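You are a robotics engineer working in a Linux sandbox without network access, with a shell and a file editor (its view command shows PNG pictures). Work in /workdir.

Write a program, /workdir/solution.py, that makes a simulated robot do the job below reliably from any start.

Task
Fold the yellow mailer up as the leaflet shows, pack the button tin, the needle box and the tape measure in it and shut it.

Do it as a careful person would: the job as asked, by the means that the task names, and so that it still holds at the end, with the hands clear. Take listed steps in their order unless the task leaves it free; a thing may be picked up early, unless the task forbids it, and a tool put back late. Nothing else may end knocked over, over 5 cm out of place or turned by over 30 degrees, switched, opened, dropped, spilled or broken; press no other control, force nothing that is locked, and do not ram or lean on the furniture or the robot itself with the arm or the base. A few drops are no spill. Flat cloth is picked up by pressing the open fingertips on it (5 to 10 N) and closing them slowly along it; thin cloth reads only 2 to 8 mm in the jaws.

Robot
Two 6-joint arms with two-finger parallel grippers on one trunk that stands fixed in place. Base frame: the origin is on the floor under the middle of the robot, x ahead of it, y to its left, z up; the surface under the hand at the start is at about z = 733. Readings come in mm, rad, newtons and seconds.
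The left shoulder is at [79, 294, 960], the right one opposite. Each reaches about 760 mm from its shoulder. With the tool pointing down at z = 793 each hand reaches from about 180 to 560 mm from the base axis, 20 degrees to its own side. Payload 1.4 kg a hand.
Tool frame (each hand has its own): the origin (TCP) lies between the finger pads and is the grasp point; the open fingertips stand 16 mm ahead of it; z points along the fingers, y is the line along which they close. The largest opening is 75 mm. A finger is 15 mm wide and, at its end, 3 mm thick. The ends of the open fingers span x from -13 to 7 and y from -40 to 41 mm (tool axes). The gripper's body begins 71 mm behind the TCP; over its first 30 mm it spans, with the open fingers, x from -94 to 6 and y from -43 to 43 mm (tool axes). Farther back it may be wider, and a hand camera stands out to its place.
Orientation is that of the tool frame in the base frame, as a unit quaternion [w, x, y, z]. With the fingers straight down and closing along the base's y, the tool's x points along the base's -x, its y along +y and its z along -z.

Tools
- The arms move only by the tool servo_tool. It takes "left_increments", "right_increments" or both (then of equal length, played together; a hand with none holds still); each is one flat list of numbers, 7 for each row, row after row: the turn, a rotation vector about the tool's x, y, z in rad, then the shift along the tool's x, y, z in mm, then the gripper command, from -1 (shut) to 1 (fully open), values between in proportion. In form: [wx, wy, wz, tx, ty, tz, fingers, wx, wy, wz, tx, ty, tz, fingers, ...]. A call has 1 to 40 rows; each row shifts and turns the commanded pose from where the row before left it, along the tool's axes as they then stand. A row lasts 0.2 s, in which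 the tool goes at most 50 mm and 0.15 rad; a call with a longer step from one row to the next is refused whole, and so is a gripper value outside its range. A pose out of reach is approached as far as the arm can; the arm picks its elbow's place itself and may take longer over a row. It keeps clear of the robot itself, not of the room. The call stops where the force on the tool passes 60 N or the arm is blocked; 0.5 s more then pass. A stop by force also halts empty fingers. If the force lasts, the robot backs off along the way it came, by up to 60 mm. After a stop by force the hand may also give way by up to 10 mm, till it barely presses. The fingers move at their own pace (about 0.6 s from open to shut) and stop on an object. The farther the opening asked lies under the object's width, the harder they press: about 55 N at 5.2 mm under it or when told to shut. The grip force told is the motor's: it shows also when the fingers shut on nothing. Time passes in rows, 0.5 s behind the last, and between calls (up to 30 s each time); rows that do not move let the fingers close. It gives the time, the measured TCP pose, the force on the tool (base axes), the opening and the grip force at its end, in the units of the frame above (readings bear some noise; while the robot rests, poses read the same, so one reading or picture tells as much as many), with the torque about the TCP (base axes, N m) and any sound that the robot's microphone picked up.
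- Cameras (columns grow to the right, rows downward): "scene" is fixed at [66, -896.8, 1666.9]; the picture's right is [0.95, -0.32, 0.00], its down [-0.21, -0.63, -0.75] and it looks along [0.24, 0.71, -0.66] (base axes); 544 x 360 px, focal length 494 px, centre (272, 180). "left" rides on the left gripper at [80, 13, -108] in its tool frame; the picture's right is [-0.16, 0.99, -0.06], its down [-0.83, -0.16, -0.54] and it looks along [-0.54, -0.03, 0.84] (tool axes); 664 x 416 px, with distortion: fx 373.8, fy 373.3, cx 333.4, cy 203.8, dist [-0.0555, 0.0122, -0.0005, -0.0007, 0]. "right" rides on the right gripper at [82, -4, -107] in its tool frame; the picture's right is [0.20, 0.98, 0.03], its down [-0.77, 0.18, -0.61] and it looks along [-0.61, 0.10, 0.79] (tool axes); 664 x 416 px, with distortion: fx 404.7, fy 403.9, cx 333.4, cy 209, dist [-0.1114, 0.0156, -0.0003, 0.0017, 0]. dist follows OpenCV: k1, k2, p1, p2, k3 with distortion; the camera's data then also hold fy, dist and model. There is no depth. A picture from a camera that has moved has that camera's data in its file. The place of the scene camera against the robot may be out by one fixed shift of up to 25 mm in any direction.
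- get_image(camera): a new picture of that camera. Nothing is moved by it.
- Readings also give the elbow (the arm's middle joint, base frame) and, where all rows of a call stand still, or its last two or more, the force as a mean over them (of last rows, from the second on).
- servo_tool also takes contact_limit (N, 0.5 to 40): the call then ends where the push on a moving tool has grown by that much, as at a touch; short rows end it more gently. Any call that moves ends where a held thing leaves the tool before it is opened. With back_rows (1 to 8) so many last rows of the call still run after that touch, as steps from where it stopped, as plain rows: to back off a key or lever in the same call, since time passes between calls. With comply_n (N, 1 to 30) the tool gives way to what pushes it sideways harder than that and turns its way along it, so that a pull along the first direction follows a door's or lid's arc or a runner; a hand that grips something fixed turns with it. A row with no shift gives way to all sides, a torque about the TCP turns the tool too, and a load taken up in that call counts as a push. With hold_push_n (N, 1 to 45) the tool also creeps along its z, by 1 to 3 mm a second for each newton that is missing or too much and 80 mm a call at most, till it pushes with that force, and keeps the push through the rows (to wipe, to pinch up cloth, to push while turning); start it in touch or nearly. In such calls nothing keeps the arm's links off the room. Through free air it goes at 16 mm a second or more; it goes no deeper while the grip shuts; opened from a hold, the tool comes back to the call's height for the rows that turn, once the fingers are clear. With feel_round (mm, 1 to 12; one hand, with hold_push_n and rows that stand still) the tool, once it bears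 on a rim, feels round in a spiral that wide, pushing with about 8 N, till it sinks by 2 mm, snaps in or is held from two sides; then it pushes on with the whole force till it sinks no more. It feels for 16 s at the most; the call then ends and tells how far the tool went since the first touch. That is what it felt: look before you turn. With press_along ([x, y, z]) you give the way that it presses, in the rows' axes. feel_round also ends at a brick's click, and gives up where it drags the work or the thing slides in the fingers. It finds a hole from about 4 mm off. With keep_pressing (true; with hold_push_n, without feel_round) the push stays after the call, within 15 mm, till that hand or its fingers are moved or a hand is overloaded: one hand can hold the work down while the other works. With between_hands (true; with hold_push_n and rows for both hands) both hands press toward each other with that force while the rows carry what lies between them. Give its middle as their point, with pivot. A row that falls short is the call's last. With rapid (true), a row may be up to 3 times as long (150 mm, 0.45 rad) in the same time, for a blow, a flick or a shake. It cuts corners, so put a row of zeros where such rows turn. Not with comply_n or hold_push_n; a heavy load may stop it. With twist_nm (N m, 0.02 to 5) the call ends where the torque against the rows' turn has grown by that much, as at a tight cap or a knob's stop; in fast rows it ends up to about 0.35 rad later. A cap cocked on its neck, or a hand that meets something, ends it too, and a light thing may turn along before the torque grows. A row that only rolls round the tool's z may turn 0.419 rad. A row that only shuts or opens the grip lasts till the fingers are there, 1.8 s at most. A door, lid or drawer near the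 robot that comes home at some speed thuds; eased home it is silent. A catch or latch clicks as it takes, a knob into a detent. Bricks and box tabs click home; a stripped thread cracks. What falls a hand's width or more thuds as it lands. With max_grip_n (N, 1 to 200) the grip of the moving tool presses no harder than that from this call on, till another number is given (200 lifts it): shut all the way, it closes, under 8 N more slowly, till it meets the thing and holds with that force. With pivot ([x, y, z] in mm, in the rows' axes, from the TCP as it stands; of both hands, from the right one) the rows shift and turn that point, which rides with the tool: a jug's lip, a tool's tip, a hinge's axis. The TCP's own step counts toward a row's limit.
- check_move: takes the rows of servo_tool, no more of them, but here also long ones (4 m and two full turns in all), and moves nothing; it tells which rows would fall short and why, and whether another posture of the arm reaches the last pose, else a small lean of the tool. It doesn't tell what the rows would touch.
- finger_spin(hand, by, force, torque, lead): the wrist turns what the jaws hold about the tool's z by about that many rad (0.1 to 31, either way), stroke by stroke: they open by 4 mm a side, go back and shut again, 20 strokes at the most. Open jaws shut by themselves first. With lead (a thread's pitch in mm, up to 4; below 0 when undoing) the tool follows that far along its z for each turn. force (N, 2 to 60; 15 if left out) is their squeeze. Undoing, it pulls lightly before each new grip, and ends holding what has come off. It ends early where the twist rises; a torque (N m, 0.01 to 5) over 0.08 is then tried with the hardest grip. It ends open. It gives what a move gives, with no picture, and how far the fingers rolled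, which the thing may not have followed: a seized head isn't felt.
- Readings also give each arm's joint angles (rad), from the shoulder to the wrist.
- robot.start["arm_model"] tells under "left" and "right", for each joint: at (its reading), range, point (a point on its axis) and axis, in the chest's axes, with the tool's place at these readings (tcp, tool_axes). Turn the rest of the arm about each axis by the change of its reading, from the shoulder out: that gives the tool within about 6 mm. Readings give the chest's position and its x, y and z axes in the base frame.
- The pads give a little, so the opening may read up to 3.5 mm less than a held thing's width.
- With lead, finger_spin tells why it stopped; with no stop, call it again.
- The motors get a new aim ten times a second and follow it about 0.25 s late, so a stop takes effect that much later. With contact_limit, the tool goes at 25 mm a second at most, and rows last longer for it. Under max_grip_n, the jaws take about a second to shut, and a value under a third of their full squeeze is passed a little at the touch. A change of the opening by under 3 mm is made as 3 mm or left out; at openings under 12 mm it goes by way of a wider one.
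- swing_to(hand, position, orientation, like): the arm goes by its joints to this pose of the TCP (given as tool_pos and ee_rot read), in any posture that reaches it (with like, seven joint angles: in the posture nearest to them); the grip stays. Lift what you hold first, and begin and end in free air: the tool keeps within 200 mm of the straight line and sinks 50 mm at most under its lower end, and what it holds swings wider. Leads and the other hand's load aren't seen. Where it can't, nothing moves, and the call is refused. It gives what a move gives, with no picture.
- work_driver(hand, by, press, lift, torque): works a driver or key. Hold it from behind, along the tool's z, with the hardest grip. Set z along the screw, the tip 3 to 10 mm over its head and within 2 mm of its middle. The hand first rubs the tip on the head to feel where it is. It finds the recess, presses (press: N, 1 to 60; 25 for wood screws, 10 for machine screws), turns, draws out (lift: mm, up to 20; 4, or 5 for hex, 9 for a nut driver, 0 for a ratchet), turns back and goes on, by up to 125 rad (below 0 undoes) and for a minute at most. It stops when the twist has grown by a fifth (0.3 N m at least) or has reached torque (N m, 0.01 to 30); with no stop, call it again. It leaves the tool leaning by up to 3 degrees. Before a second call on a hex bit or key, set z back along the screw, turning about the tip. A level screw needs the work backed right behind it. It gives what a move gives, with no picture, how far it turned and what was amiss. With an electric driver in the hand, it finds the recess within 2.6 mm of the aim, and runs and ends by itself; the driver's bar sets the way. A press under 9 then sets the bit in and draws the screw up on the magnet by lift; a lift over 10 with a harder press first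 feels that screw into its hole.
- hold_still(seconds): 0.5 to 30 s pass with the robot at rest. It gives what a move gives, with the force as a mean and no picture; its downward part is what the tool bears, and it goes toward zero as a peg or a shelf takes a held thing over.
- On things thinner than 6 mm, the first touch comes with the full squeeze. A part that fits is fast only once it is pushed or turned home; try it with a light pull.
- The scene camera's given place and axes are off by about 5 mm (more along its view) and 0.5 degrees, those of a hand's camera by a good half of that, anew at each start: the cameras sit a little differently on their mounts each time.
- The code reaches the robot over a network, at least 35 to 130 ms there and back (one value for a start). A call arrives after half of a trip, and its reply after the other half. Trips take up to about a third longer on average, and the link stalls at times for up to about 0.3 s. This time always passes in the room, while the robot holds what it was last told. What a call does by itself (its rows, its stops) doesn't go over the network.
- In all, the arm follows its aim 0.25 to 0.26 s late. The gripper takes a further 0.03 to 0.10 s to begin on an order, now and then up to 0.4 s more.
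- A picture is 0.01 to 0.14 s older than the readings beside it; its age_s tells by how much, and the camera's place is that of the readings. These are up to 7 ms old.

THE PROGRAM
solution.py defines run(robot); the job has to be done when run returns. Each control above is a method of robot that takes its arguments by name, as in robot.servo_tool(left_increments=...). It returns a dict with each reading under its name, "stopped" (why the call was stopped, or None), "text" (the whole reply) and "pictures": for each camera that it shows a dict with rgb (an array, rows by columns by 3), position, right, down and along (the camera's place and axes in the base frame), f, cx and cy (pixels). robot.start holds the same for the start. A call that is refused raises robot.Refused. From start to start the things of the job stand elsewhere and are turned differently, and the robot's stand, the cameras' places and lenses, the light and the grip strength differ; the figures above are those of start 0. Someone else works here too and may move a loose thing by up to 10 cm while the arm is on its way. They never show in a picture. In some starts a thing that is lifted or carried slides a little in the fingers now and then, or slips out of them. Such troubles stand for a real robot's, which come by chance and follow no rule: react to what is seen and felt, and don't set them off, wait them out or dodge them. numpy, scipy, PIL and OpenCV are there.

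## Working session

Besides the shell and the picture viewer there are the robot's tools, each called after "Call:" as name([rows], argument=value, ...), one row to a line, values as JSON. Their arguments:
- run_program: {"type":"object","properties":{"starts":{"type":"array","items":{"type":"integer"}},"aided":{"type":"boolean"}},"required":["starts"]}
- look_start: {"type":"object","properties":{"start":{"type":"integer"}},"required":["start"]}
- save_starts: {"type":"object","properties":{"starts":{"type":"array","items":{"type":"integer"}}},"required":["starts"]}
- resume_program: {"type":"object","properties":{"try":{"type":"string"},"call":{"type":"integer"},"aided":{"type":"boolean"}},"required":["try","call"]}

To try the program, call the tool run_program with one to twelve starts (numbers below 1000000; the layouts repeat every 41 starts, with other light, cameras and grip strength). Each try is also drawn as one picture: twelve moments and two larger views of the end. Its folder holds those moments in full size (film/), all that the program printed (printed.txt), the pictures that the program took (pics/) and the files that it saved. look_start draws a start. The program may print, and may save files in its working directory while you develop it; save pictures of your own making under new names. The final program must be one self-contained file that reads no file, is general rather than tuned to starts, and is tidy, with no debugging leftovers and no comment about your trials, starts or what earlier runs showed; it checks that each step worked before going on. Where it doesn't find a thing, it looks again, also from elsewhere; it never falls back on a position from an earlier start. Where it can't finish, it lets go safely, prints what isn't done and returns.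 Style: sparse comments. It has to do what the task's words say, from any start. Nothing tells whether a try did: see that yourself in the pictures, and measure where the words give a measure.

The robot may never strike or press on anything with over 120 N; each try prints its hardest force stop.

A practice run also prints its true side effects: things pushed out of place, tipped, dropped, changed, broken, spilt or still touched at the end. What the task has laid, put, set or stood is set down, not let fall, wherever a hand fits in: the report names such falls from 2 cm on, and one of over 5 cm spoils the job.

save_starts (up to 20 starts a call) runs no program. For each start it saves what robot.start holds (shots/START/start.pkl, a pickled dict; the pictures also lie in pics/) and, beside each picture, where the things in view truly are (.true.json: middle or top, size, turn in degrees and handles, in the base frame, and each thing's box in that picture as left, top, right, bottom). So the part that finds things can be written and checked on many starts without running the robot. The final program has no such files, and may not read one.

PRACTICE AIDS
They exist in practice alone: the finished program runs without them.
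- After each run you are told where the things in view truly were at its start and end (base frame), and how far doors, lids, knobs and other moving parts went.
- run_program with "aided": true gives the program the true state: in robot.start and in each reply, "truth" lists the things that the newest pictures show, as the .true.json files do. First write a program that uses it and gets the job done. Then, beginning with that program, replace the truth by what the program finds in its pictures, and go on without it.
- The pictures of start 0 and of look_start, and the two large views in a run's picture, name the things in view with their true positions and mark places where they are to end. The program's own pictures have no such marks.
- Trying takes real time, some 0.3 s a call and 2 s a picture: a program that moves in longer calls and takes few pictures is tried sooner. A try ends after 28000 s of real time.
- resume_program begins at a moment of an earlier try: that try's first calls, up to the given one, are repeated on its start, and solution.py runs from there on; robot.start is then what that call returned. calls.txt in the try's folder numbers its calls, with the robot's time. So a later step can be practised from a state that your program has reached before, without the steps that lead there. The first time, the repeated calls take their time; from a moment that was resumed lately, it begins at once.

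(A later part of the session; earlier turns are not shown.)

```bash
cd /workdir && cat src/rig.py src/walls.py src/sides.py
```

```text
TIP = vec(0, 0, 16)


class Trouble(Exception):
    pass


class Pose:
    """Where a hand's fingertips (midway between them) are, its axes, its opening and the force it exerts."""

    def __init__(self, p, R, gap=0.0, push=(0, 0, 0)):
        self.p, self.R, self.gap, self.push = np.array(p, float), R, float(gap), np.array(push, float)

    def moved(self, d=(0, 0, 0), gap=None, push=(0, 0, 0)):
        return Pose(self.p + d, self.R, self.gap if gap is None else gap, push)

    def toward(self, other, t):
        return Pose(self.p + t * (other.p - self.p), self.R @ turn(t * turn_of(self.R.T @ other.R)),
                    self.gap + t * (other.gap - self.gap), self.push + t * (other.push - self.push))


def stance(camera, toward=0.0, tilt=0.0):
    """Tool axes: upright with the camera at this bearing, then tilted to point toward a bearing."""
    return rz(toward) @ ry(-tilt) @ rz(camera + 180 - toward) @ DOWN


class Rig:
    """Moves both hands through true poses."""

    def __init__(self, robot):
        self.robot, self.last = robot, robot.start
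        self.arm = {h: Arm(h) for h in HANDS}
        self.sent, self.aim, self.q, self.lead = {h: self.read(h) for h in HANDS}, {}, {}, {}
        self.clicks, self.carried = 0, {}
        for h in HANDS:
            self.adopt(h, self.last[h + '_opening'])

    def read(self, h):
        return np.array(self.last[h + '_tool_pos']), from_quat(self.last[h + '_ee_rot'])

    def angles(self, h):
        """The joint angles, with the flex under load that the motors don't see."""
        q = solve_arm(h, *self.read(h))[0]
        return q - FLEX * (solve_arm(h, *self.sent[h])[0] - self.lead[h] - q)

    def at(self, h):
        p, R = self.arm[h].true(self.angles(h))
        return Pose(p + R @ TIP, R, self.last[h + '_opening'])

    def holds(self):
        return all(self.last[h + '_opening'] > 0.75 * width for h, width in self.carried.items())

    def adopt(self, h, gap):
        self.lead[h] = np.zeros(6)
        self.q[h], self.aim[h] = self.angles(h), self.at(h).moved(gap=gap)

    def rebase(self, h):
        p, R = self.arm[h].true(self.q[h])
        self.aim[h] = Pose(p + R @ TIP, R, self.aim[h].gap)

    def joints(self, h, pose):
        return self.arm[h].joints(pose.p - pose.R @ TIP, pose.R)

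    def reaches(self, h, *poses):
        """Whether the arm takes these poses with room to spare, clear of the robot's chest."""
        for pose in poses:
            q, room = self.joints(h, pose)
            if room < 0.1:
                return False
            solids = self.arm[h].solids(q, pose.gap)
            corners = np.concatenate(solids[:2] + solids[3:4] + solids[-2:])
            if ((corners[:, 0] < 166) & (corners[:, 2] < 915)).any():
                return False
        return True

    def command(self, h, pose):
        q, room = self.joints(h, pose)
        if room < 0.005:
            raise Trouble('the %s hand cannot reach %s' % (h, pose.p.round()))
        # The command leads each joint by its friction.
        lead = self.lead[h]
        self.lead[h] = np.clip(lead + 3 * (q - self.q[h]), np.minimum(lead, -DRAG), np.maximum(lead, DRAG))
        self.lead[h] += (np.clip(self.lead[h], -DRAG, DRAG) - self.lead[h]) * np.minimum(1, 10 * abs(q - self.q[h]))
        P, A, p, R = chain(h, q)
        wind = np.cross(A, p + R @ TIP - P) @ pose.push / STIFFNESS
        self.aim[h], self.q[h] = pose, q
        return Pose(*chain(h, q + self.lead[h] + wind)[2:], pose.gap)

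    def row(self, h, pose):
        p0, R0 = self.sent[h]
        self.sent[h] = pose.p, pose.R
        return [*turn_of(R0.T @ pose.R), *(R0.T @ (pose.p - p0)), np.clip(pose.gap / 37.5 - 1, -1, 1)]

    def paced(self, orders):
        """The same orders, with steps put in where they lie more than a row apart."""
        steps = {h: [Pose(*self.sent[h])] for h in orders}
        for poses in zip(*orders.values()):
            legs = {h: (steps[h][-1], pose) for h, pose in zip(orders, poses)}
            n = int(max(max(np.linalg.norm(b.p - a.p) / 48, np.linalg.norm(turn_of(a.R.T @ b.R)) / 0.145)
                        for a, b in legs.values())) + 1
            for h, (a, b) in legs.items():
                steps[h] += [a.toward(b, (k + 1) / n).moved(gap=b.gap) for k in range(n)]
        return {h: poses[1:] for h, poses in steps.items()}

    def send(self, orders, options):
        """Plays the first of these orders; gives those that are left."""
        orders, sent, done = self.paced(orders), dict(self.sent), 40
        rows = {h + '_increments': [float(x) for pose in poses[:done] for x in self.row(h, pose)]
                for h, poses in orders.items()}
        try:
            self.hear(self.robot.servo_tool(**rows, **options))
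        except self.robot.Refused as why:
            self.sent = sent
            raise Trouble(str(why))
        stopped = self.last['stopped']
        if stopped or 'short' in self.last['text']:
            self.sent = {h: self.read(h) for h in HANDS}
            if not self.holds() or 'left the tool' not in str(stopped):
                raise Trouble('a move was cut short: %s' % stopped)
            # A stop also takes the push off the hand that holds the work.
            done = int(stopped.split('row')[1].split()[0])
            count = max(map(len, orders.values()))
            orders = {h: orders.get(h, [Pose(*sent[h], self.aim[h].gap)] * count) for h in HANDS}
            orders = {h: poses + poses[-1:] for h, poses in orders.items()}
        return {h: poses[done:] for h, poses in orders.items()}

    def play(self, paths, **options):
        gaps = {h: self.aim[h].gap for h in HANDS}
        try:
            orders = {h: [self.command(h, pose) for pose in path] for h, path in paths.items()}
            while all(orders.values()):
                orders = self.send(orders, options)
        except Trouble:
            for h in HANDS:
                self.adopt(h, gaps[h] and self.last[h + '_opening'])
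            raise

    def hear(self, reply):
        self.last = reply
        self.clicks += reply['text'].count('click')

    def wait(self, seconds):
        self.hear(self.robot.hold_still(seconds=seconds))

    def go(self, ways, speed=120.0, rest=0, **options):
        """Takes each named hand through its poses, in step with the other."""
        ways = {h: [w] if isinstance(w, Pose) else list(w) for h, w in ways.items()}
        paths = {h: [self.aim[h]] for h in ways}
        for i in range(max(map(len, ways.values()))):
            legs = {h: (paths[h][-1], w[min(i, len(w) - 1)]) for h, w in ways.items()}
            n = max(max(np.linalg.norm(b.p - a.p) / (0.2 * speed), np.linalg.norm(turn_of(a.R.T @ b.R)) / 0.125,
                        abs(b.gap - a.gap) / 25, np.linalg.norm(b.push - a.push) / 4, 1) for a, b in legs.values())
            n = int(np.ceil(n - 1e-6))
            for h, (a, b) in legs.items():
                paths[h] += [a.toward(b, (k + 1) / n) for k in range(n)]
        self.play({h: p[1:] + p[-1:] * rest for h, p in paths.items()}, **options)

    def detour(self, h, goal):
        """Poses on the way along which the joints turn evenly to a goal."""
        end = self.joints(h, goal)[0]
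        tools = map(self.arm[h].true, np.linspace(self.q[h], end, 2 + int(5 * abs(end - self.q[h]).max()))[1:-1])
        return [Pose(p + R @ TIP, R, goal.gap) for p, R in tools] + [goal]

    def settle(self, *hands, within=0.8):
        """Trims the commands of hands in free air till they stand where they should."""
        for _ in range(4):
            off = [h for h in hands if np.linalg.norm(self.at(h).p - self.aim[h].p) > within]
            if not off:
                return
            for h in off:
                self.lead[h] = np.clip(self.lead[h] + self.q[h] - self.angles(h), -3 * DRAG, 3 * DRAG)
            self.play({h: [self.aim[h]] for h in off})

    def give(self, h, pose):
        """The matrix that tells how far (mm) the fingertips yield to a force."""
        P, A, p, R = chain(h, self.joints(h, pose)[0])
        levers = np.cross(A, p + R @ TIP - P)
        return levers.T / STIFFNESS @ levers

    def bear(self, h, steps, force=0.0, most=12.0, speed=70.0):
        """Follows (pose, way) steps against a resistance, pushing along each way as hard as it takes."""
        for i, (pose, way) in enumerate(steps + steps[-1:] * 4):
            self.go({h: pose.moved(push=pose.push + force * way)}, speed)
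            lag = (pose.p - self.at(h).p) @ way
            if i >= len(steps) - 1 and (abs(lag) < 1.2 or force >= most):
                break
            force = np.clip(force + lag / (way @ self.give(h, pose) @ way), 0, most)
        return force

    def follow(self, h, poses, most=11.0):
        """Keeps the fingertips to these poses, whichever way a light load pushes them."""
        push = self.aim[h].push
        for i, pose in enumerate(poses + poses[-1:] * 2):
            self.go({h: pose.moved(push=push)}, 40)
            lag = pose.p - self.at(h).p
            if i >= len(poses) - 1 and np.linalg.norm(lag) < 2:
                break
            push = push + np.linalg.solve(self.give(h, pose) + 0.5 * np.eye(3), lag)
            push *= most / max(most, np.linalg.norm(push))


class Walls(Setup):
    """Folds the tray. A crease springs back by about a third, so each is bent well past where it is to stand."""

    def hold(self, s, x, y, axes, push=(0, 0, -20)):
        self.lift(s)
        self.go({s: [self.pose(s, (x, y, 93), axes), self.pose(s, (x, y, 11), axes)]})
        self.go({s: [self.pose(s, (x, y, 4), axes, push=force) for force in ((0, 0, 0), push * UP, push)]}, 30)

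    def crease_back_ear(self, s):
        ear, upright, most = HAND[s] + ' back ear', (-90, 180, 7), 148

        def rim(x, z, push=(0, 0, 0)):
            return self.pose(s, (x, 81, z), upright, 60, (1, 0, 0), push)

        def prying(a, force):
            (c, n), lift = cs(a), min(a / 25, 1)
            return rim(95 + 54 * c, 1 + 54 * n, (-force * c - lift * n, 0, lift * c - force * n))

        def face(a, force=0.0):
            (c, n), over = cs(a), np.clip((a - 70) / 50, 0, 1)
            return self.pose(s, (95 + 36 * c + 1.5 * n, 81, 1.5 + 36 * n - 1.5 * c), (-90, 180, 7 + 15 * over),
                             45 - 10 * over, (1, 0, 0), (-force * n, 0, force * c))

        self.find_mailer({ear: (0, 120)})
        self.hold(-s, 28, 81, (0, 170, 33))
        for force in (6, 8, 4.5, 7, 9):
            self.go({s: rim(159, 70)})
            self.look([s], {ear: (0, 120)})
            if self.box[ear] < 25:
                self.go({s: rim(154, 8)})
                self.go({s: [rim(153, 0, (0, 0, -2)), rim(149, 0, (-2, 0, -4)), rim(149, 0, (-force, 0, -4))]}, 25)
                self.go({s: [prying(a, force) for a in np.linspace(0, 30, 5)]}, 50, rest=1)
                self.go({s: [rim(130, 28, (-2, 0, 0)), face(70, 2.2)]}, 50)
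            else:
                self.go({s: [rim(159, 28), face(70)]}, 60)
            self.go({s: [face(a, 2.2) for a in np.linspace(90, most, 4)]}, 50)
            self.rig.wait(6)
            self.go({s: [face(110), face(80), face(80).moved(50 * UP), rim(159, 90)]}, 70)
            self.look([s], {ear: (0, 120)})
            if self.box[ear] > 85:
                return self.park(-s)
            if self.box[ear] > 50:
                most = min(170, most + (95 - self.box[ear]) / 0.7)
        raise Trouble('the %s does not stand up' % ear)

    def take_ear(self, s, r=19, out=None):
        """Pinches a back ear, as a handle for the back wall."""
        def pinch():
            (c, n), t = cs(self.box['back']), out or 24 + self.box['back'] / 9
            return self.pose(s, (95, 59 + r * c - t * n, 1.5 + r * n + t * c), (-90, 90, 3), 30)

        self.go({s: pinch().moved(self.way(s, 0, -self.box['back'] / 3, 60))})
        self.go({s: pinch()})
        if not 0.8 < self.grip(s) < 7:
            raise Trouble('the back ear is not in the fingers')
        return self.aim(s)

    def raise_back(self, s):
        self.find_mailer({'back': (0, 90)})
        self.hold(-s, 15, 8, (0, 175, 33))
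        for _ in range(6):
            start = self.box['back']
            if start > 36:
                return self.park(-s)
            pinch = self.take_ear(s)
            self.go({s: [self.swung(pinch, (0, 59, 1.5), rx(a), rx(start + a) @ vec(0, -0.8, 0.5) * min(a / 5, 4))
                         for a in np.linspace(0, 50, 8)]}, 60)
            self.rig.wait(5)
            self.go({s: [self.swung(pinch, (0, 59, 1.5), rx(a)) for a in (35, 17)]}, 60)
            self.let_go(s)
            self.park(s)
            self.look([s], {'back': (0, 90)})
        raise Trouble('the back wall does not stand up')

    def advance(self, s):
        """Pushes the mailer ahead by its back wall, to make room for the work on the front wall."""
        def at(y, z=20):
            return self.pose(s, (0, y, z), (-90, 90, 30), 70)

        ahead = self.berth(max(WORK + 30, self.table.front + 110))['x'] - self.box['x']
        if ahead > 8:
            self.withdraw(-s)
            self.go({s: [at(10, 100), at(40)]})
            self.box.update(x=self.box['x'] + ahead, y=0.0, yaw=-90.0)
            self.go({s: [at(54 + 19 / np.tan(np.radians(self.box['back']))), at(40), at(10, 100)]}, 50)
            self.find_mailer()

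    def start_front(self, s):
        """Holds the front wall down and tips the rest up, so that a finger fits under the wall afterwards."""
        for _ in range(3):
            self.find_mailer({'front': (0, 60), 'back': (10, 90)})
            if self.box['front'] > 11:
                return
            self.advance(-s)
            self.hold(-s, 10, -90, (0, 170, 33))
            pinch = self.take_ear(s)
            self.go({s: [self.swung(pinch, (0, -59, 1.5), rx(a), rx(a) @ vec(0, -0.4, 0.9) * min(a / 8, 2.3))
                         for a in np.linspace(0, 50, 8)]}, 70)
            self.rig.wait(5)
            self.go({s: [self.swung(pinch, (0, -59, 1.5), rx(a)) for a in (35, 20)]}, 60)
            self.lift(-s, 70)
            self.go({s: pinch}, 60)
            self.let_go(s)
        raise Trouble('the front wall stays flat')

    def raise_front(self, s):
        def face(a, r=44):
            c, n = cs(a)
            axes = 0, np.interp(a, (50, 110), (90, 115)), 38
            return self.pose(s, (36, -59 - r * c - 4 * n, 1.5 + r * n - 4 * c), axes), self.way(s, 0, n, c)

        most = 143
        self.find_mailer({'front': (0, 100)})
        for _ in range(4):
            start = self.box['front']
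            under = max(8, start - 25)
            self.go({s: [face(under, 62)[0].moved(90 * UP), face(under, 62)[0], face(under + 1, 48)[0]]})
            self.hold(-s, 15, 44, (0, 180, 33), (0, -3, -26))
            self.rig.bear(HAND[s], [face(a) for a in np.linspace(start, most, 8)], 2)
            self.rig.wait(6)
            self.go({s: [face(a)[0] for a in (110, 85, 60)]}, 60)
            self.park(s)
            self.find_mailer({'front': (0, 110), 'back': (10, 90)})
            if self.box['front'] > 76:
                return
            if self.box['front'] > 50:
                most = min(152, most + (82 - self.box['front']) / 0.7)
        raise Trouble('the front wall does not stand up')

    def on_front(self, s, z=25, gap=0, force=0):
        return self.pose(s, (49 + 0.3 * (z - 25), -60.5, z), (0, 180, 34), gap, push=(0, 0, -force))

    def clamp_front(self, s, force):
        self.lift(s)
        self.go({s: [self.on_front(s, 100, 44), self.on_front(s, 25, 44)]})
        if not 0.8 < self.grip(s) < 7:
            raise Trouble('the front wall is not in the fingers')
        self.go({s: self.on_front(s, force=force)})

    def centre_tray(self, ranges={}):
        """Finds the tray, and brings it back before the robot by its front wall if it has strayed."""
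        for _ in range(3):
            fit = self.find_mailer(ranges)
            goal = self.berth(max(WORK, self.table.front + 72))
            if self.box['lid'] > 14 or (abs(origin(goal) - origin(self.box)).max() < 13 and abs(self.box['yaw'] + 90) < 5):
                return fit
            s = 1 if self.box['yaw'] + 90 + self.box['y'] / 3 < 0 else -1
            self.clamp_front(s, 0)
            self.box = goal
            self.go({s: self.on_front(s)}, 60, rest=1)
            self.rig.settle(HAND[s], within=3)
            self.let_go(s)
        return self.find_mailer(ranges)

    def sweep_front_ear(self, s):
        def face(a, force=0.0):
            c, n = cs(a)
            return self.pose(s, (95 + 27 * c + 7 * n, -59.5 + 27 * n - 7 * c, 36), (np.clip(a - 185, -150, -95), 0, 0),
                             push=(-force * n, force * c, 0))

        ear, most = HAND[s] + ' front ear', 143
        self.centre_tray({'front': (50, 110), ear: (0, 120)})
        self.clamp_front(-s, 18)
        for _ in range(4):
            self.look([s], {'front': (70, 100)})
            start = self.box[ear]
            self.go({s: [face(start - 25).moved(60 * UP), face(start - 25)]})
            self.go({s: [face(a, min((a - start) / 20, 2.5)) for a in np.linspace(start, most, 8)]}, 60)
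            self.rig.wait(6)
            self.go({s: [face(110), face(70), face(70).moved(50 * UP)]}, 70)
            self.park(s)
            self.look([s], {ear: (0, 130)})
            if self.box[ear] > 78:
                return self.let_go(-s)
            if self.box[ear] > 50:
                most = min(165, most + (88 - self.box[ear]) / 0.7)
        raise Trouble('the %s does not stay in' % ear)


class Sides(Walls):
    """Rolls the side walls over the ears and locks their tabs in the slots."""

    def prop_back(self, s):
        """Holds the back wall upright, and the mailer down, by a back ear."""
        pinch = self.take_ear(s, 25, 27)
        self.go({s: [self.swung(pinch, (0, 59, 1.5), rx(a), (0, 0, -min(2 + a / 3, 9)))
                     for a in np.linspace(0, 91 - self.box['back'], 8)]}, 50)
        self.go({s: self.aim(s).moved(push=-16 * UP)})
        self.box['back'] = 90

    def clamp_side(self, s):
        def pinch(z, gap, force=0):
            return self.pose(s, (95, 0.45 * (25 - z), z), (-90, 90, 26), gap, push=(0, 0, -force))

        self.go({s: [pinch(85, 36), pinch(25, 36)]})
        if not 5 < self.grip(s) < 14:
            raise Trouble('the side wall is not in the fingers')
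        self.go({s: pinch(25, 0, 16)})

    def roll_side(self, s):
        def inner(wall, curl, r, tilt, gap, force=0):
            R, t = fold({'right outer': wall, 'right top': 0.75 * curl, 'right inner': 0.25 * curl})['right inner']
            p = R @ vec(160.1 + r, 0, -1.5 - 2.5 * max(0, cs(wall + curl)[1])) + t
            return self.pose(s, p, rx(28) @ stance(-90, 180, tilt), gap, (-1, 0, 0), force * R[:, 2])

        def outer(wall, r, tilt, gap, push=(0, 0, 0)):
            c, n = cs(wall)
            return self.pose(s, (101 + r * c, 0, r * n), rx(24) @ stance(-90, 180, tilt), gap, (1, 0, 0), push)

        wall, holding = self.box[HAND[s] + ' outer'], self.aim(-s)
        if wall < 22:
            # Tipping the whole blank a little lifts the flat wall's edge over the fingertips.
            self.go({-s: self.swung(holding, (-98 * s, 0, 0), ry(-5 * s), (0, 0, -10))})
            under = inner(3, 0, 40, 40, 0)
            self.go({s: [under.moved(self.way(s, 25, 0, 70)), under.moved(self.way(s, 25, 0, 0)), under]})
            self.go({s: inner(14, 2, 35, 38, 0), -s: holding}, 50)
            self.go({s: [inner(25, 5, 30, 35, 0, 0.5), inner(45, 12, 24, 25, 30, 1), inner(65, 15, 16, 25, 50, 1.4),
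                         inner(90, 20, 10, 25, 50, 1.7)]}, 60)
        else:
            self.go({s: [outer(30, 80, 35, 75).moved(self.way(s, 40, 0, 60)), outer(30, 80, 35, 75)]})
            self.go({s: [outer(a, 44, 35, 75, (-a / 40, 0, 0)) for a in (60, 75, 90)]}, 50)
            self.go({s: inner(90, 70, 13, 30, 44)}, 50)
        # A push close to the creases bends the outer one most, and its spring later drives the tabs down.
        self.rig.bear(HAND[s], [(inner(90, a, 13, 20, 44), self.way(s, *ry(-min(a, 90)) @ vec(-1, 0, 0)))
                                for a in np.linspace(40 if wall < 22 else 90, 125, 6)], 4, 13, 40)
        self.rig.wait(4)
        self.go({s: inner(90, 135, 33, 15, 36, 4)}, 40)
        self.go({s: [outer(90, 20, 6, 34, (2, 0, -4)), outer(90, 9, 0, 33, (2, 0, -3))]}, 40, rest=2)
        self.go({s: outer(90, 9, 0, 16).moved(gap=33)})

    def lock_side(self, s):
        """Squeezes the doubled wall; if its tabs don't click home, strokes it down between light fingers."""
        def pinch(gap, force=0):
            return self.pose(s, (95, -2, 16), (-90, 90, 27), gap, push=(0, 0, -force))

        clicks = self.rig.clicks
        if self.grip(s) > 5 and self.grip(s, 14) and self.rig.clicks == clicks:
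            self.go({s: pinch(14)})
            self.grip(s, force=10)
            self.go({s: pinch(0, 22)}, rest=4)
        self.let_go(s, 35)

    def seat_side(self, s):
        def top(z, force=0):
            return self.pose(s, (89.5, -4, z), (-90, 90, 27), push=(0, 0, -force))

        self.go({s: [top(75), top(63)]})
        self.rig.settle(HAND[s])
        self.go({s: [top(59, force) for force in np.repeat((6, 20, 28), 3)] + [top(59), top(90)]})

    def fold_side(self, s):
        creases = {HAND[s] + part: (0, 90) for part in (' outer', ' top', ' inner')}
        self.centre_tray({'back': (20, 95)})
        if self.box[HAND[-s] + ' outer'] > 80:
            self.clamp_side(-s)
        else:
            self.prop_back(-s)
        clicks, presses = self.rig.clicks, 0
        for _ in range(7):
            self.look([s], creases)
            wall, *curl = (self.box[name] for name in creases)
            if wall > 83 and sum(curl) > 135:
                self.seat_side(s)
                presses += 1
                if self.rig.clicks >= clicks + 2 or presses == 3:
                    self.box.update(dict.fromkeys([*creases, HAND[s] + ' back ear', HAND[s] + ' front ear'], 90))
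                    return self.let_go(-s, 36)
            else:
                self.roll_side(s)
                self.lock_side(s)
                presses = 0
            self.park(s)
        raise Trouble('the %s side wall does not lock' % HAND[s])
```

```bash
cd /workdir && cat src/bench.py src/lid.py src/pack.py src/job.py
```

```text
HAND = {1: 'right', -1: 'left'}
WORK = 405
OVERVIEW = [((140, -90, 170), (-90, 0, 0), 75), ((260, -40, 300), (-160, 40, 20), 0), ((410, -60, 290), (-180, 130, 20), 0),
            ((420, -190, 290), (-50, 20, 20), 0), ((350, -110, 300), (10, 60, 30), 0), ((230, -20, 300), (0, 100, 10), 75)]
OVER_TRAY = [((170, -88, 150), (-90, 180, 15), 75)]
BESIDE_LID = [((190, -58, 195), (-30, 150, 29), 75), ((190, -58, 122), (-30, 150, 42), 75)]
STUDY = [((120, -50, 120), (0, 100, 38), 75), ((110, -40, 190), (-20, 130, 35), 0), ((120, 40, 200), (-10, 180, 35), 75),
         ((80, 40, 120), (0, 175, 25), 0), ((140, 20, 110), (-45, 0, 0), 75), ((200, 0, 110), (-60, 160, 30), 0),
         ((70, 60, 100), (-90, 180, 35), 75), ((150, 60, 100), (-90, 180, 10), 0), ((115, -40, 110), (-90, 90, 27), 75),
         ((130, 20, 170), (-110, 75, 30), 0), ((110, -60, 120), (-135, 0, 0), 75), ((130, -20, 130), (-90, 90, 15), 0)]


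def wrap(deg):
    return (deg + 180) % 360 - 180


def cs(deg):
    return np.cos(np.radians(deg)), np.sin(np.radians(deg))


def homeward(s, p):
    """The bearing from a place to this side's shoulder."""
    return np.degrees(np.arctan2(-300 * s - p[1], 60 - p[0]))


class Bench:
    """The mailer and the hands about it. A side is 1 for the right hand and -1 for the left. Poses are given for
    the right hand, in the mailer's frame (x to its right, y toward its lid), and mirrored for the left."""

    def __init__(self, robot):
        self.rig = Rig(robot)
        self.sight = Sight(self.rig)
        self.box = dict(x=WORK, y=0, z=730, yaw=-90, **dict.fromkeys(CREASES, 0.0))
        self.table, self.things, self.posts = None, {}, OVER_TRAY

    def way(self, s, *v):
        return rz(self.box['yaw']) @ (vec(s, 1, 1) * v)

    def pose(self, s, p, axes, gap=0, pad=(0, 0, 0), push=(0, 0, 0)):
        """With pad, p is the place of the fingertip that lies on that side."""
        R = stance(*axes) if isinstance(axes, tuple) else axes
        R = rz(self.box['yaw']) @ (vec(s, 1, 1)[:, None] * R * vec(1, s, 1))
        shift = R[:, 1] * np.sign(R[:, 1] @ self.way(s, *pad)) * gap / 2
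        return Pose(origin(self.box) + self.way(s, *p) - shift, R, gap, self.way(s, *push))

    def fixed(self, s, p, axes, gap):
        """A pose about the middle of the work place, wherever the mailer lies."""
        pose, R = self.pose(s, p, axes, gap), rz(-90 - self.box['yaw'])
        return Pose(vec(WORK, 0, self.box['z']) + R @ (pose.p - origin(self.box)), R @ pose.R, gap)

    def swung(self, pose, pivot, R, push=(0, 0, 0)):
        M = rz(self.box['yaw'])
        pivot, R = origin(self.box) + M @ pivot, M @ R @ M.T
        return Pose(pivot + R @ (pose.p - pivot), R @ pose.R, pose.gap, M @ push)

    def aim(self, s):
        return self.rig.aim[HAND[s]]

    def at(self, s):
        return self.rig.at(HAND[s])

    def go(self, ways, speed=120.0, rest=0, **options):
        self.rig.go({HAND[s]: way for s, way in ways.items()}, speed, rest, **options)

    def grip(self, s, gap=0, force=200):
        self.rig.play({HAND[s]: [self.aim(s).moved(gap=gap)] * (8 if force < 50 else 4)}, max_grip_n=force)
        return self.at(s).gap

    def lift(self, s, z=100):
        aim = self.aim(s)
        if aim.push.any() or aim.p[2] < self.box['z'] + z - 1:
            tops = [aim.moved(rz(homeward(s, aim.p)) @ vec(back, 0, max(0, self.box['z'] + z - aim.p[2])))
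                    for back in range(0, 70, 10)]
            self.go({s: [aim.moved(), next((top for top in tops if self.rig.reaches(HAND[s], top)), tops[0])]})

    def let_go(self, s, gap=30):
        self.go({s: self.at(s).moved(gap=self.aim(s).gap)}, rest=2)
        free = self.aim(s).moved(gap=max(gap, self.aim(s).gap))
        self.go({s: [free, free, free.moved(-50 * free.R[:, 2])]}, max_grip_n=200)

    def park(self, *sides, post=0):
        for s in sides:
            self.lift(s)
        shift = np.clip(origin(self.box) - (WORK, 0, 0), (-70, -30, 0), (50, 30, 0))
        self.go({s: self.rig.detour(HAND[s], self.fixed(s, *self.posts[post]).moved(shift)) for s in sides}, 180)

    def withdraw(self, s):
        self.lift(s)
        self.go({s: self.rig.detour(HAND[s], self.fixed(s, (370, -90, 150), (-90, 0, 0), 75))}, 180)

    def views(self, *sides):
        self.rig.wait(0.5)
        return [self.sight.view(HAND[s]) for s in sides]

    def tour(self, stops):
        views = []
        for s in HAND:
            self.lift(s)
        for stop in stops:
            self.go({s: self.rig.detour(HAND[s], self.fixed(s, *stop)) for s in HAND}, 200)
            views += self.views(*HAND)
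        return views

    def match(self, views, state, ranges, slack):
        loose = {k: 1.0 if state[k] == 0 else 3.0 for k in CREASES}
        place = dict(x=slack, y=slack, yaw=slack / 2)
        state = search(views, state, ranges)
        rough = refine(views, state, {**place, **dict.fromkeys(ranges, 6.0)}, radii=(14, 10, 7, 5)).state
        return refine(views, search(views, rough, ranges), {**place, **loose, **dict.fromkeys(ranges, 6.0)},
                      radii=(7, 5, 3, 2.5))

    def look(self, sides, ranges={}, earlier=[]):
        """Updates the mailer's place, and the named creases within their ranges, from these hands' cameras."""
        views = earlier + self.views(*sides)
        fit = self.match(views, self.box, ranges, 4.0)
        if fit.share < 0.7:
            def moved(d):
                return {**fit.state, **{k: self.box[k] + x for k, x in zip(PLACE, d * (1, 1, 0.6))}}
            shift = climb(lambda d: likeness(views, moved(d), 0), np.zeros(3), (16, 6, 2))
            fit = max(fit, self.match(views, moved(shift), ranges, 6.0), key=lambda f: f.met * f.share)
        if fit.share < 0.45 or fit.met < 25:
            raise Trouble('the mailer is not as expected')
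        self.box.update({k: fit.state[k] for k in (*PLACE, *ranges)})
        return fit

    def find_mailer(self, ranges={}):
        def look_round():
            views = []
            for post in range(1, len(self.posts)):
                self.park(*HAND, post=post)
                views += self.views(*HAND)
            self.park(*HAND)
            return self.look(HAND, ranges, views)

        try:
            return look_round()
        except Trouble:
            views = self.tour(OVERVIEW)
            self.box.update(find_blank(views, self.box)[1])
            self.box.update({k: v for k, v in self.match(views, self.box, ranges, 10).state.items() if k in PLACE})
            return look_round()

    def spares_mailer(self, pose):
        x, y, z = ((carry(frames(self.box), OWNER, EDGE) - pose.p) @ pose.R).T
        hand = (x < 10) & (x > np.maximum(z - 10, -100)) & (abs(y) < pose.gap / 2 + 6 - z / 3) & (abs(z + 100) < 100)
        return not (hand | (abs(np.c_[x - 55, y, z + 137]) < (55, 22, 22)).all(1)).any()


FLAPS = {'lid': (-2, 96), 'tuck': (30, 130)}


def spot(panel, p, lid=0, tuck=0, wing=0):
    R, t = fold({'back': 90, 'lid': lid, 'tuck': tuck, 'right wing': wing})[panel]
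    return R @ p + t, R


class Lid(Pack):
    """Folds the lid's wings and tuck in, and shuts it. The tuck's spring against the front wall keeps it shut."""

    def tuck_grip(self, s, tilt, lid, tuck, push=(0, 0, 0), gap=0, out=0):
        p, _ = spot('tuck', vec(58 + 0.77 * out, 248 + 0.64 * out, 0), lid, tuck)
        return self.pose(s, p, rx(lid + tuck) @ stance(0, 180, tilt), gap, push=rx(lid) @ push)

    def take_tuck(self, s, tilt, force):
        flaps = max(0, self.box['lid']), max(0, self.box['tuck'])
        self.go({s: [self.tuck_grip(s, 53, *flaps, gap=40, out=65), self.tuck_grip(s, tilt, *flaps, gap=40)]})
        if not 0.8 < self.grip(s) < 7:
            raise Trouble('the tuck is not in the fingers')
        self.box['lid'] = 0
        self.go({s: [self.tuck_grip(s, tilt, 0, flaps[1], -push * UP) for push in (0, force)]}, 50)

    def fold_wing(self, s):
        def pinch(a, gap=0, out=0):
            p, _ = spot('right wing', vec(113 + out, 192 + 0.8 * out, 0), wing=a)
            return self.pose(s, p, (-a, 180 - a, 52), gap)

        def astride(x, gap, force=0, z=122):
            return self.pose(s, (x, 65, z), (0, 180, 55), gap, (0, 1, 0), (-force, 0, 0))

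        def braced(force):
            return self.aim(-s).moved(push=self.way(s, force, 0, -7))

        wing, squeeze = HAND[s] + ' wing', 27
        self.posts = BESIDE_LID
        self.centre_tray({wing: (0, 120), 'lid': (-2, 40)})
        self.take_tuck(-s, 53, 7)
        for _ in range(4):
            start = self.box[wing]
            if start < 50:
                self.go({s: [pinch(start, 40, 55), pinch(start, 40)]})
                if 0.8 < self.grip(s) < 7:
                    self.go({s: [pinch(a) for a in np.linspace(start, 115, 8)]})
                    self.rig.wait(3)
                    self.go({s: [pinch(a) for a in (100, 85, 70)]})
                    start = 65
                self.let_go(s)
            if start >= 50:
                self.go({s: [astride(150, 40, z=166), astride(118, 39)]})
                self.go({s: [astride(104, 38, 1), astride(92, 37, 3), astride(55, 35, 3), astride(45, squeeze, 1)],
                         -s: [braced(force) for force in (1, 3, 3, 1)]}, 40)
                self.rig.wait(5)
                self.go({s: [astride(48, 48), astride(55, 70), astride(120, 70), astride(150, 70, z=166)],
                         -s: braced(0)}, 70)
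            self.park(s)
            self.look([s], {wing: (0, 120)})
            if self.box[wing] > 81:
                return self.let_go(-s)
            if self.box[wing] > 68:
                squeeze = max(14, squeeze - (88 - self.box[wing]))
        raise Trouble('the %s does not stay in' % wing)

    def crease_tuck(self, s):
        """The hand cannot turn far enough by itself, so the mailer rocks back a little for the rest."""
        def twist(a, force):
            lean = rx(-max(0, 0.55 * (a - 58)))
            self.go({s: self.swung(self.tuck_grip(s, 32, 0, a), (0, 60, 0), lean, lean @ (0, force, -4)),
                     -s: self.swung(self.on_front(-s), (0, 60, 0), lean, lean @ (0, -force, 0))}, 50)

        for _ in range(4):
            self.centre_tray({'lid': (-2, 40), 'tuck': (0, 90)})
            if self.box['tuck'] > 48:
                return
            self.take_tuck(s, 32, 2)
            self.clamp_front(-s, 0)
            for a in np.linspace(self.box['tuck'] + 15, 98, 7):
                twist(a, 1.4 + a / 150)
            self.rig.wait(8)
            twist(80, 1.3)
            twist(57, 0)
            self.let_go(s)
            self.let_go(-s)
            self.box['tuck'] = 55
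        raise Trouble('the tuck does not stay folded')

    def flaps(self):
        return vec(self.box['lid'], self.box['tuck'])

    def on_tuck(self, s, angles, off=0):
        p, R = spot('tuck', vec(0, 259, -1.5), *angles)
        axes = stance(-10, np.interp(sum(angles), (90, 150), (160, 120)), 45)
        return self.pose(s, p - R[:, 2] * (off + abs(R[:, 2] @ axes) @ (6, 2.5, 0)), axes)

    def steer_tuck(self, s, start, goal):
        steps = np.linspace(start, goal, 2 + int(abs((goal - start) / (2.5, 4)).max()))
        self.rig.follow(HAND[s], [self.on_tuck(s, angles) for angles in steps[1:]])
        self.box.update(lid=goal[0], tuck=goal[1])
        return goal

    def astride_hinge(self, s, lid, force=0, off=0):
        """One finger on the lid, the other behind the back wall."""
        c, n = cs(lid)
        return self.pose(s, (-12, 35 + off, 56.5 + (4 + 28 * c) / n + off), (-56, 180, 57), 54, (0, -1, 0),
                         (0, -min(force, 1.5 + force * c), -force * n))

    def leave_hinge(self, s):
        self.go({s: [self.aim(s).moved(self.way(s, *d)) for d in ((0, 0, 0), (0, 12, 20), (140, 5, 70))]})

    def tuck_in(self, s):
        """The other hand steers the tuck behind the front wall; this one helps the lid down and backs the mailer."""
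        aim, force = self.flaps(), 6
        near, half = self.on_tuck(-s, aim, 18), max(41, aim[0] + 3)
        self.go({-s: [*self.rig.detour(HAND[-s], near.moved(self.way(-s, 120, 0, 10))), near]})
        self.go({-s: self.on_tuck(-s, aim, 4)}, 60)
        self.rig.settle(HAND[-s])
        for lid, tuck in (aim + (7, 12), (aim[0] + 14, 91), (half, 92)):
            aim = self.steer_tuck(-s, aim, vec(min(lid, half), tuck))
        near = self.astride_hinge(s, half, off=14)
        self.go({s: [*self.rig.detour(HAND[s], near.moved(self.way(s, 135, -10, 10))), near]})
        self.go({s: self.astride_hinge(s, half, off=4)}, 50)
        self.rig.settle(HAND[s])
        lid = half - 4
        for _ in range(12):
            goal = vec(np.clip(lid + 6, aim[0], 73), 115)
            self.go({s: self.astride_hinge(s, goal[0], force)}, 30)
            aim = self.steer_tuck(-s, aim, goal)
            self.look(HAND, {'lid': (aim[0] - 15, 92), 'tuck': (55, 130)})
            lid, tuck = self.flaps()
            if lid > 69.5 or tuck < 85:
                break
            force = min(force + np.clip((aim[0] - lid) / 2, 0, 2), 22)
        inside = lid > 68 and tuck > 88
        if inside:
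            self.go({s: self.astride_hinge(s, 76, force + 3)}, 30)
        self.go({-s: self.at(-s).moved(gap=0)}, 30, rest=1)
        self.go({-s: self.aim(-s).moved(-35 * self.aim(-s).R[:, 2])}, 40)
        return inside

    def press_lid(self, s):
        def top(y, z, force=0):
            return self.pose(s, (20, y, z), (-10, 150, 36), push=(0, 0, -force))

        self.go({s: [top(-85, 115), top(-34, 115)]})
        self.go({s: [top(-34, 80, 2), top(-34, 62, 4), top(-34, 60, 14)]}, 40, rest=3)
        if self.aim(-s).push.any():
            self.leave_hinge(-s)
        self.rig.wait(6)
        self.go({s: [top(-34, 62), top(-34, 110)]}, 60)
        self.box.update(lid=90, tuck=90)

    def lid_is_down(self):
        """Looks along the top of the mailer from both sides."""
        self.go({s: self.rig.detour(HAND[s], self.pose(s, (125, -25, 85), (0, 180, 50), 75)) for s in HAND})
        self.look(HAND, FLAPS)
        self.park(*HAND)
        return self.box['lid'] > 87

    def shut(self, s):
        for _ in range(5):
            self.find_mailer(FLAPS)
            if self.box['lid'] < 66 and not self.tuck_in(s):
                self.leave_hinge(s)
                continue
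            self.press_lid(-s)
            self.find_mailer(FLAPS)
            if self.box['lid'] > 80 and self.lid_is_down():
                return
        raise Trouble('the lid does not stay shut')


# Where each thing is set down in the tray, and how far it is then slid toward the middle.
LAYOUT = {'button tin': (50, 19, 0), 'needle box': (-8, 2, 0), 'tape measure': (-57, 19, 10)}


class Pack(Sides):
    end = 1

    def stowing(self, thing):
        """How to take a thing so that the hand fits into the tray with it."""
        x, y, slide = LAYOUT[thing.name]
        for s, tilt, pose in self.grasps(thing, (20, 30, 10) if thing.round else (30, 38, 20), (0, 12, -12)):
            if thing.name == next(iter(LAYOUT)):
                self.end = s
            # The hand leans away from the upright lid, which would catch the wrist.
            axes, z = (rx(18) @ stance(0, 180, 20), 17) if thing.round else (stance(-90, 90, max(tilt, 30)), 9)
            k = s * self.end
            way = [self.pose(s, p, axes) for p in ((230, -15, 48), (165, -15, 48), (140, -12, 90), (k * x, y - 18, 90),
                                                   (k * x, y - 7, 45), (k * x, y, z), (k * (x + slide), y, z))]
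            if self.rig.reaches(HAND[s], *way):
                return s, pose, way

    def in_tray(self, name, views):
        where = (abs((GRID - origin(self.box)) @ rz(self.box['yaw']))[..., :2] < (80, 48)).all(2)
        for other in list(LAYOUT)[:list(LAYOUT).index(name)]:
            where &= self.things[other].distance(GRID) > 8
        score, seen = find_things(views, self.box['z'] + 3, where)[name]
        if score > 0.35:
            self.things[name] = seen
        return score > 0.35

    def pack(self, name):
        for _ in range(5):
            views = self.centre_tray().views
            if np.linalg.norm(self.things[name].p - origin(self.box)) < 200:
                self.go({1: self.pose(1, (45, -18, 100), (0, 180, 5), 75)})
                if self.in_tray(name, views + self.views(1)):
                    return
                self.park(1)
            choice = self.pick(name, self.stowing)
            if not choice:
                self.put_aside(name, swept(self.box, self.box))
                continue
            s, _, way = choice
            if self.deliver(s, name, way[:-2], way[-2:]):
                self.grip(s, self.at(s).gap + 7)
                self.go({s: [pose.moved(gap=self.aim(s).gap) for pose in way[4:2:-1]]}, 70)
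        raise Trouble('the %s is not in the mailer' % name)


class Job(Lid):
    def steps(self):
        return [('finding everything', self.survey), ('squaring the blank up', self.square_up),
                ('measuring the blank', self.study),
                *((HAND[s] + ' back ear', self.crease_back_ear, s) for s in HAND), ('back wall', self.raise_back, -1),
                ('creasing the front wall', self.start_front, -1), ('front wall', self.raise_front, 1),
                *((HAND[s] + ' front ear', self.sweep_front_ear, s) for s in HAND),
                *((HAND[s] + ' side wall', self.fold_side, s) for s in HAND),
                *(('packing the ' + name, self.pack, name) for name in LAYOUT),
                *((HAND[s] + ' lid wing', self.fold_wing, s) for s in HAND),
                ('tuck flap', self.crease_tuck, 1), ('shutting the lid', self.shut, 1)]

    def release(self):
        """Takes the load off both hands, then opens and withdraws each as far as it will go."""
        def relax(s):
            self.go({s: self.at(s).moved(gap=self.aim(s).gap)}, rest=1)

        def back_off(s):
            self.let_go(s, self.at(s).gap + 16 if self.aim(s).gap == 0 and self.at(s).gap > 0.8 else 0)

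        for action in (relax, back_off, self.park, self.park):
            for s in HAND:
                with suppress(Trouble):
                    action(s)

    def perform(self, step, *args):
        for _ in range(3):
            try:
                step(*args)
                return True
            except Trouble as why:
                print('trouble:', why)
                self.release()
        return False


def run(robot):
    job = Job(robot)
    steps = job.steps()
    for i, (_, *step) in enumerate(steps):
        if not job.perform(*step):
            return print('not done:', ', '.join(name for name, *_ in steps[i:]))
    print('the mailer is folded, packed and shut')
```

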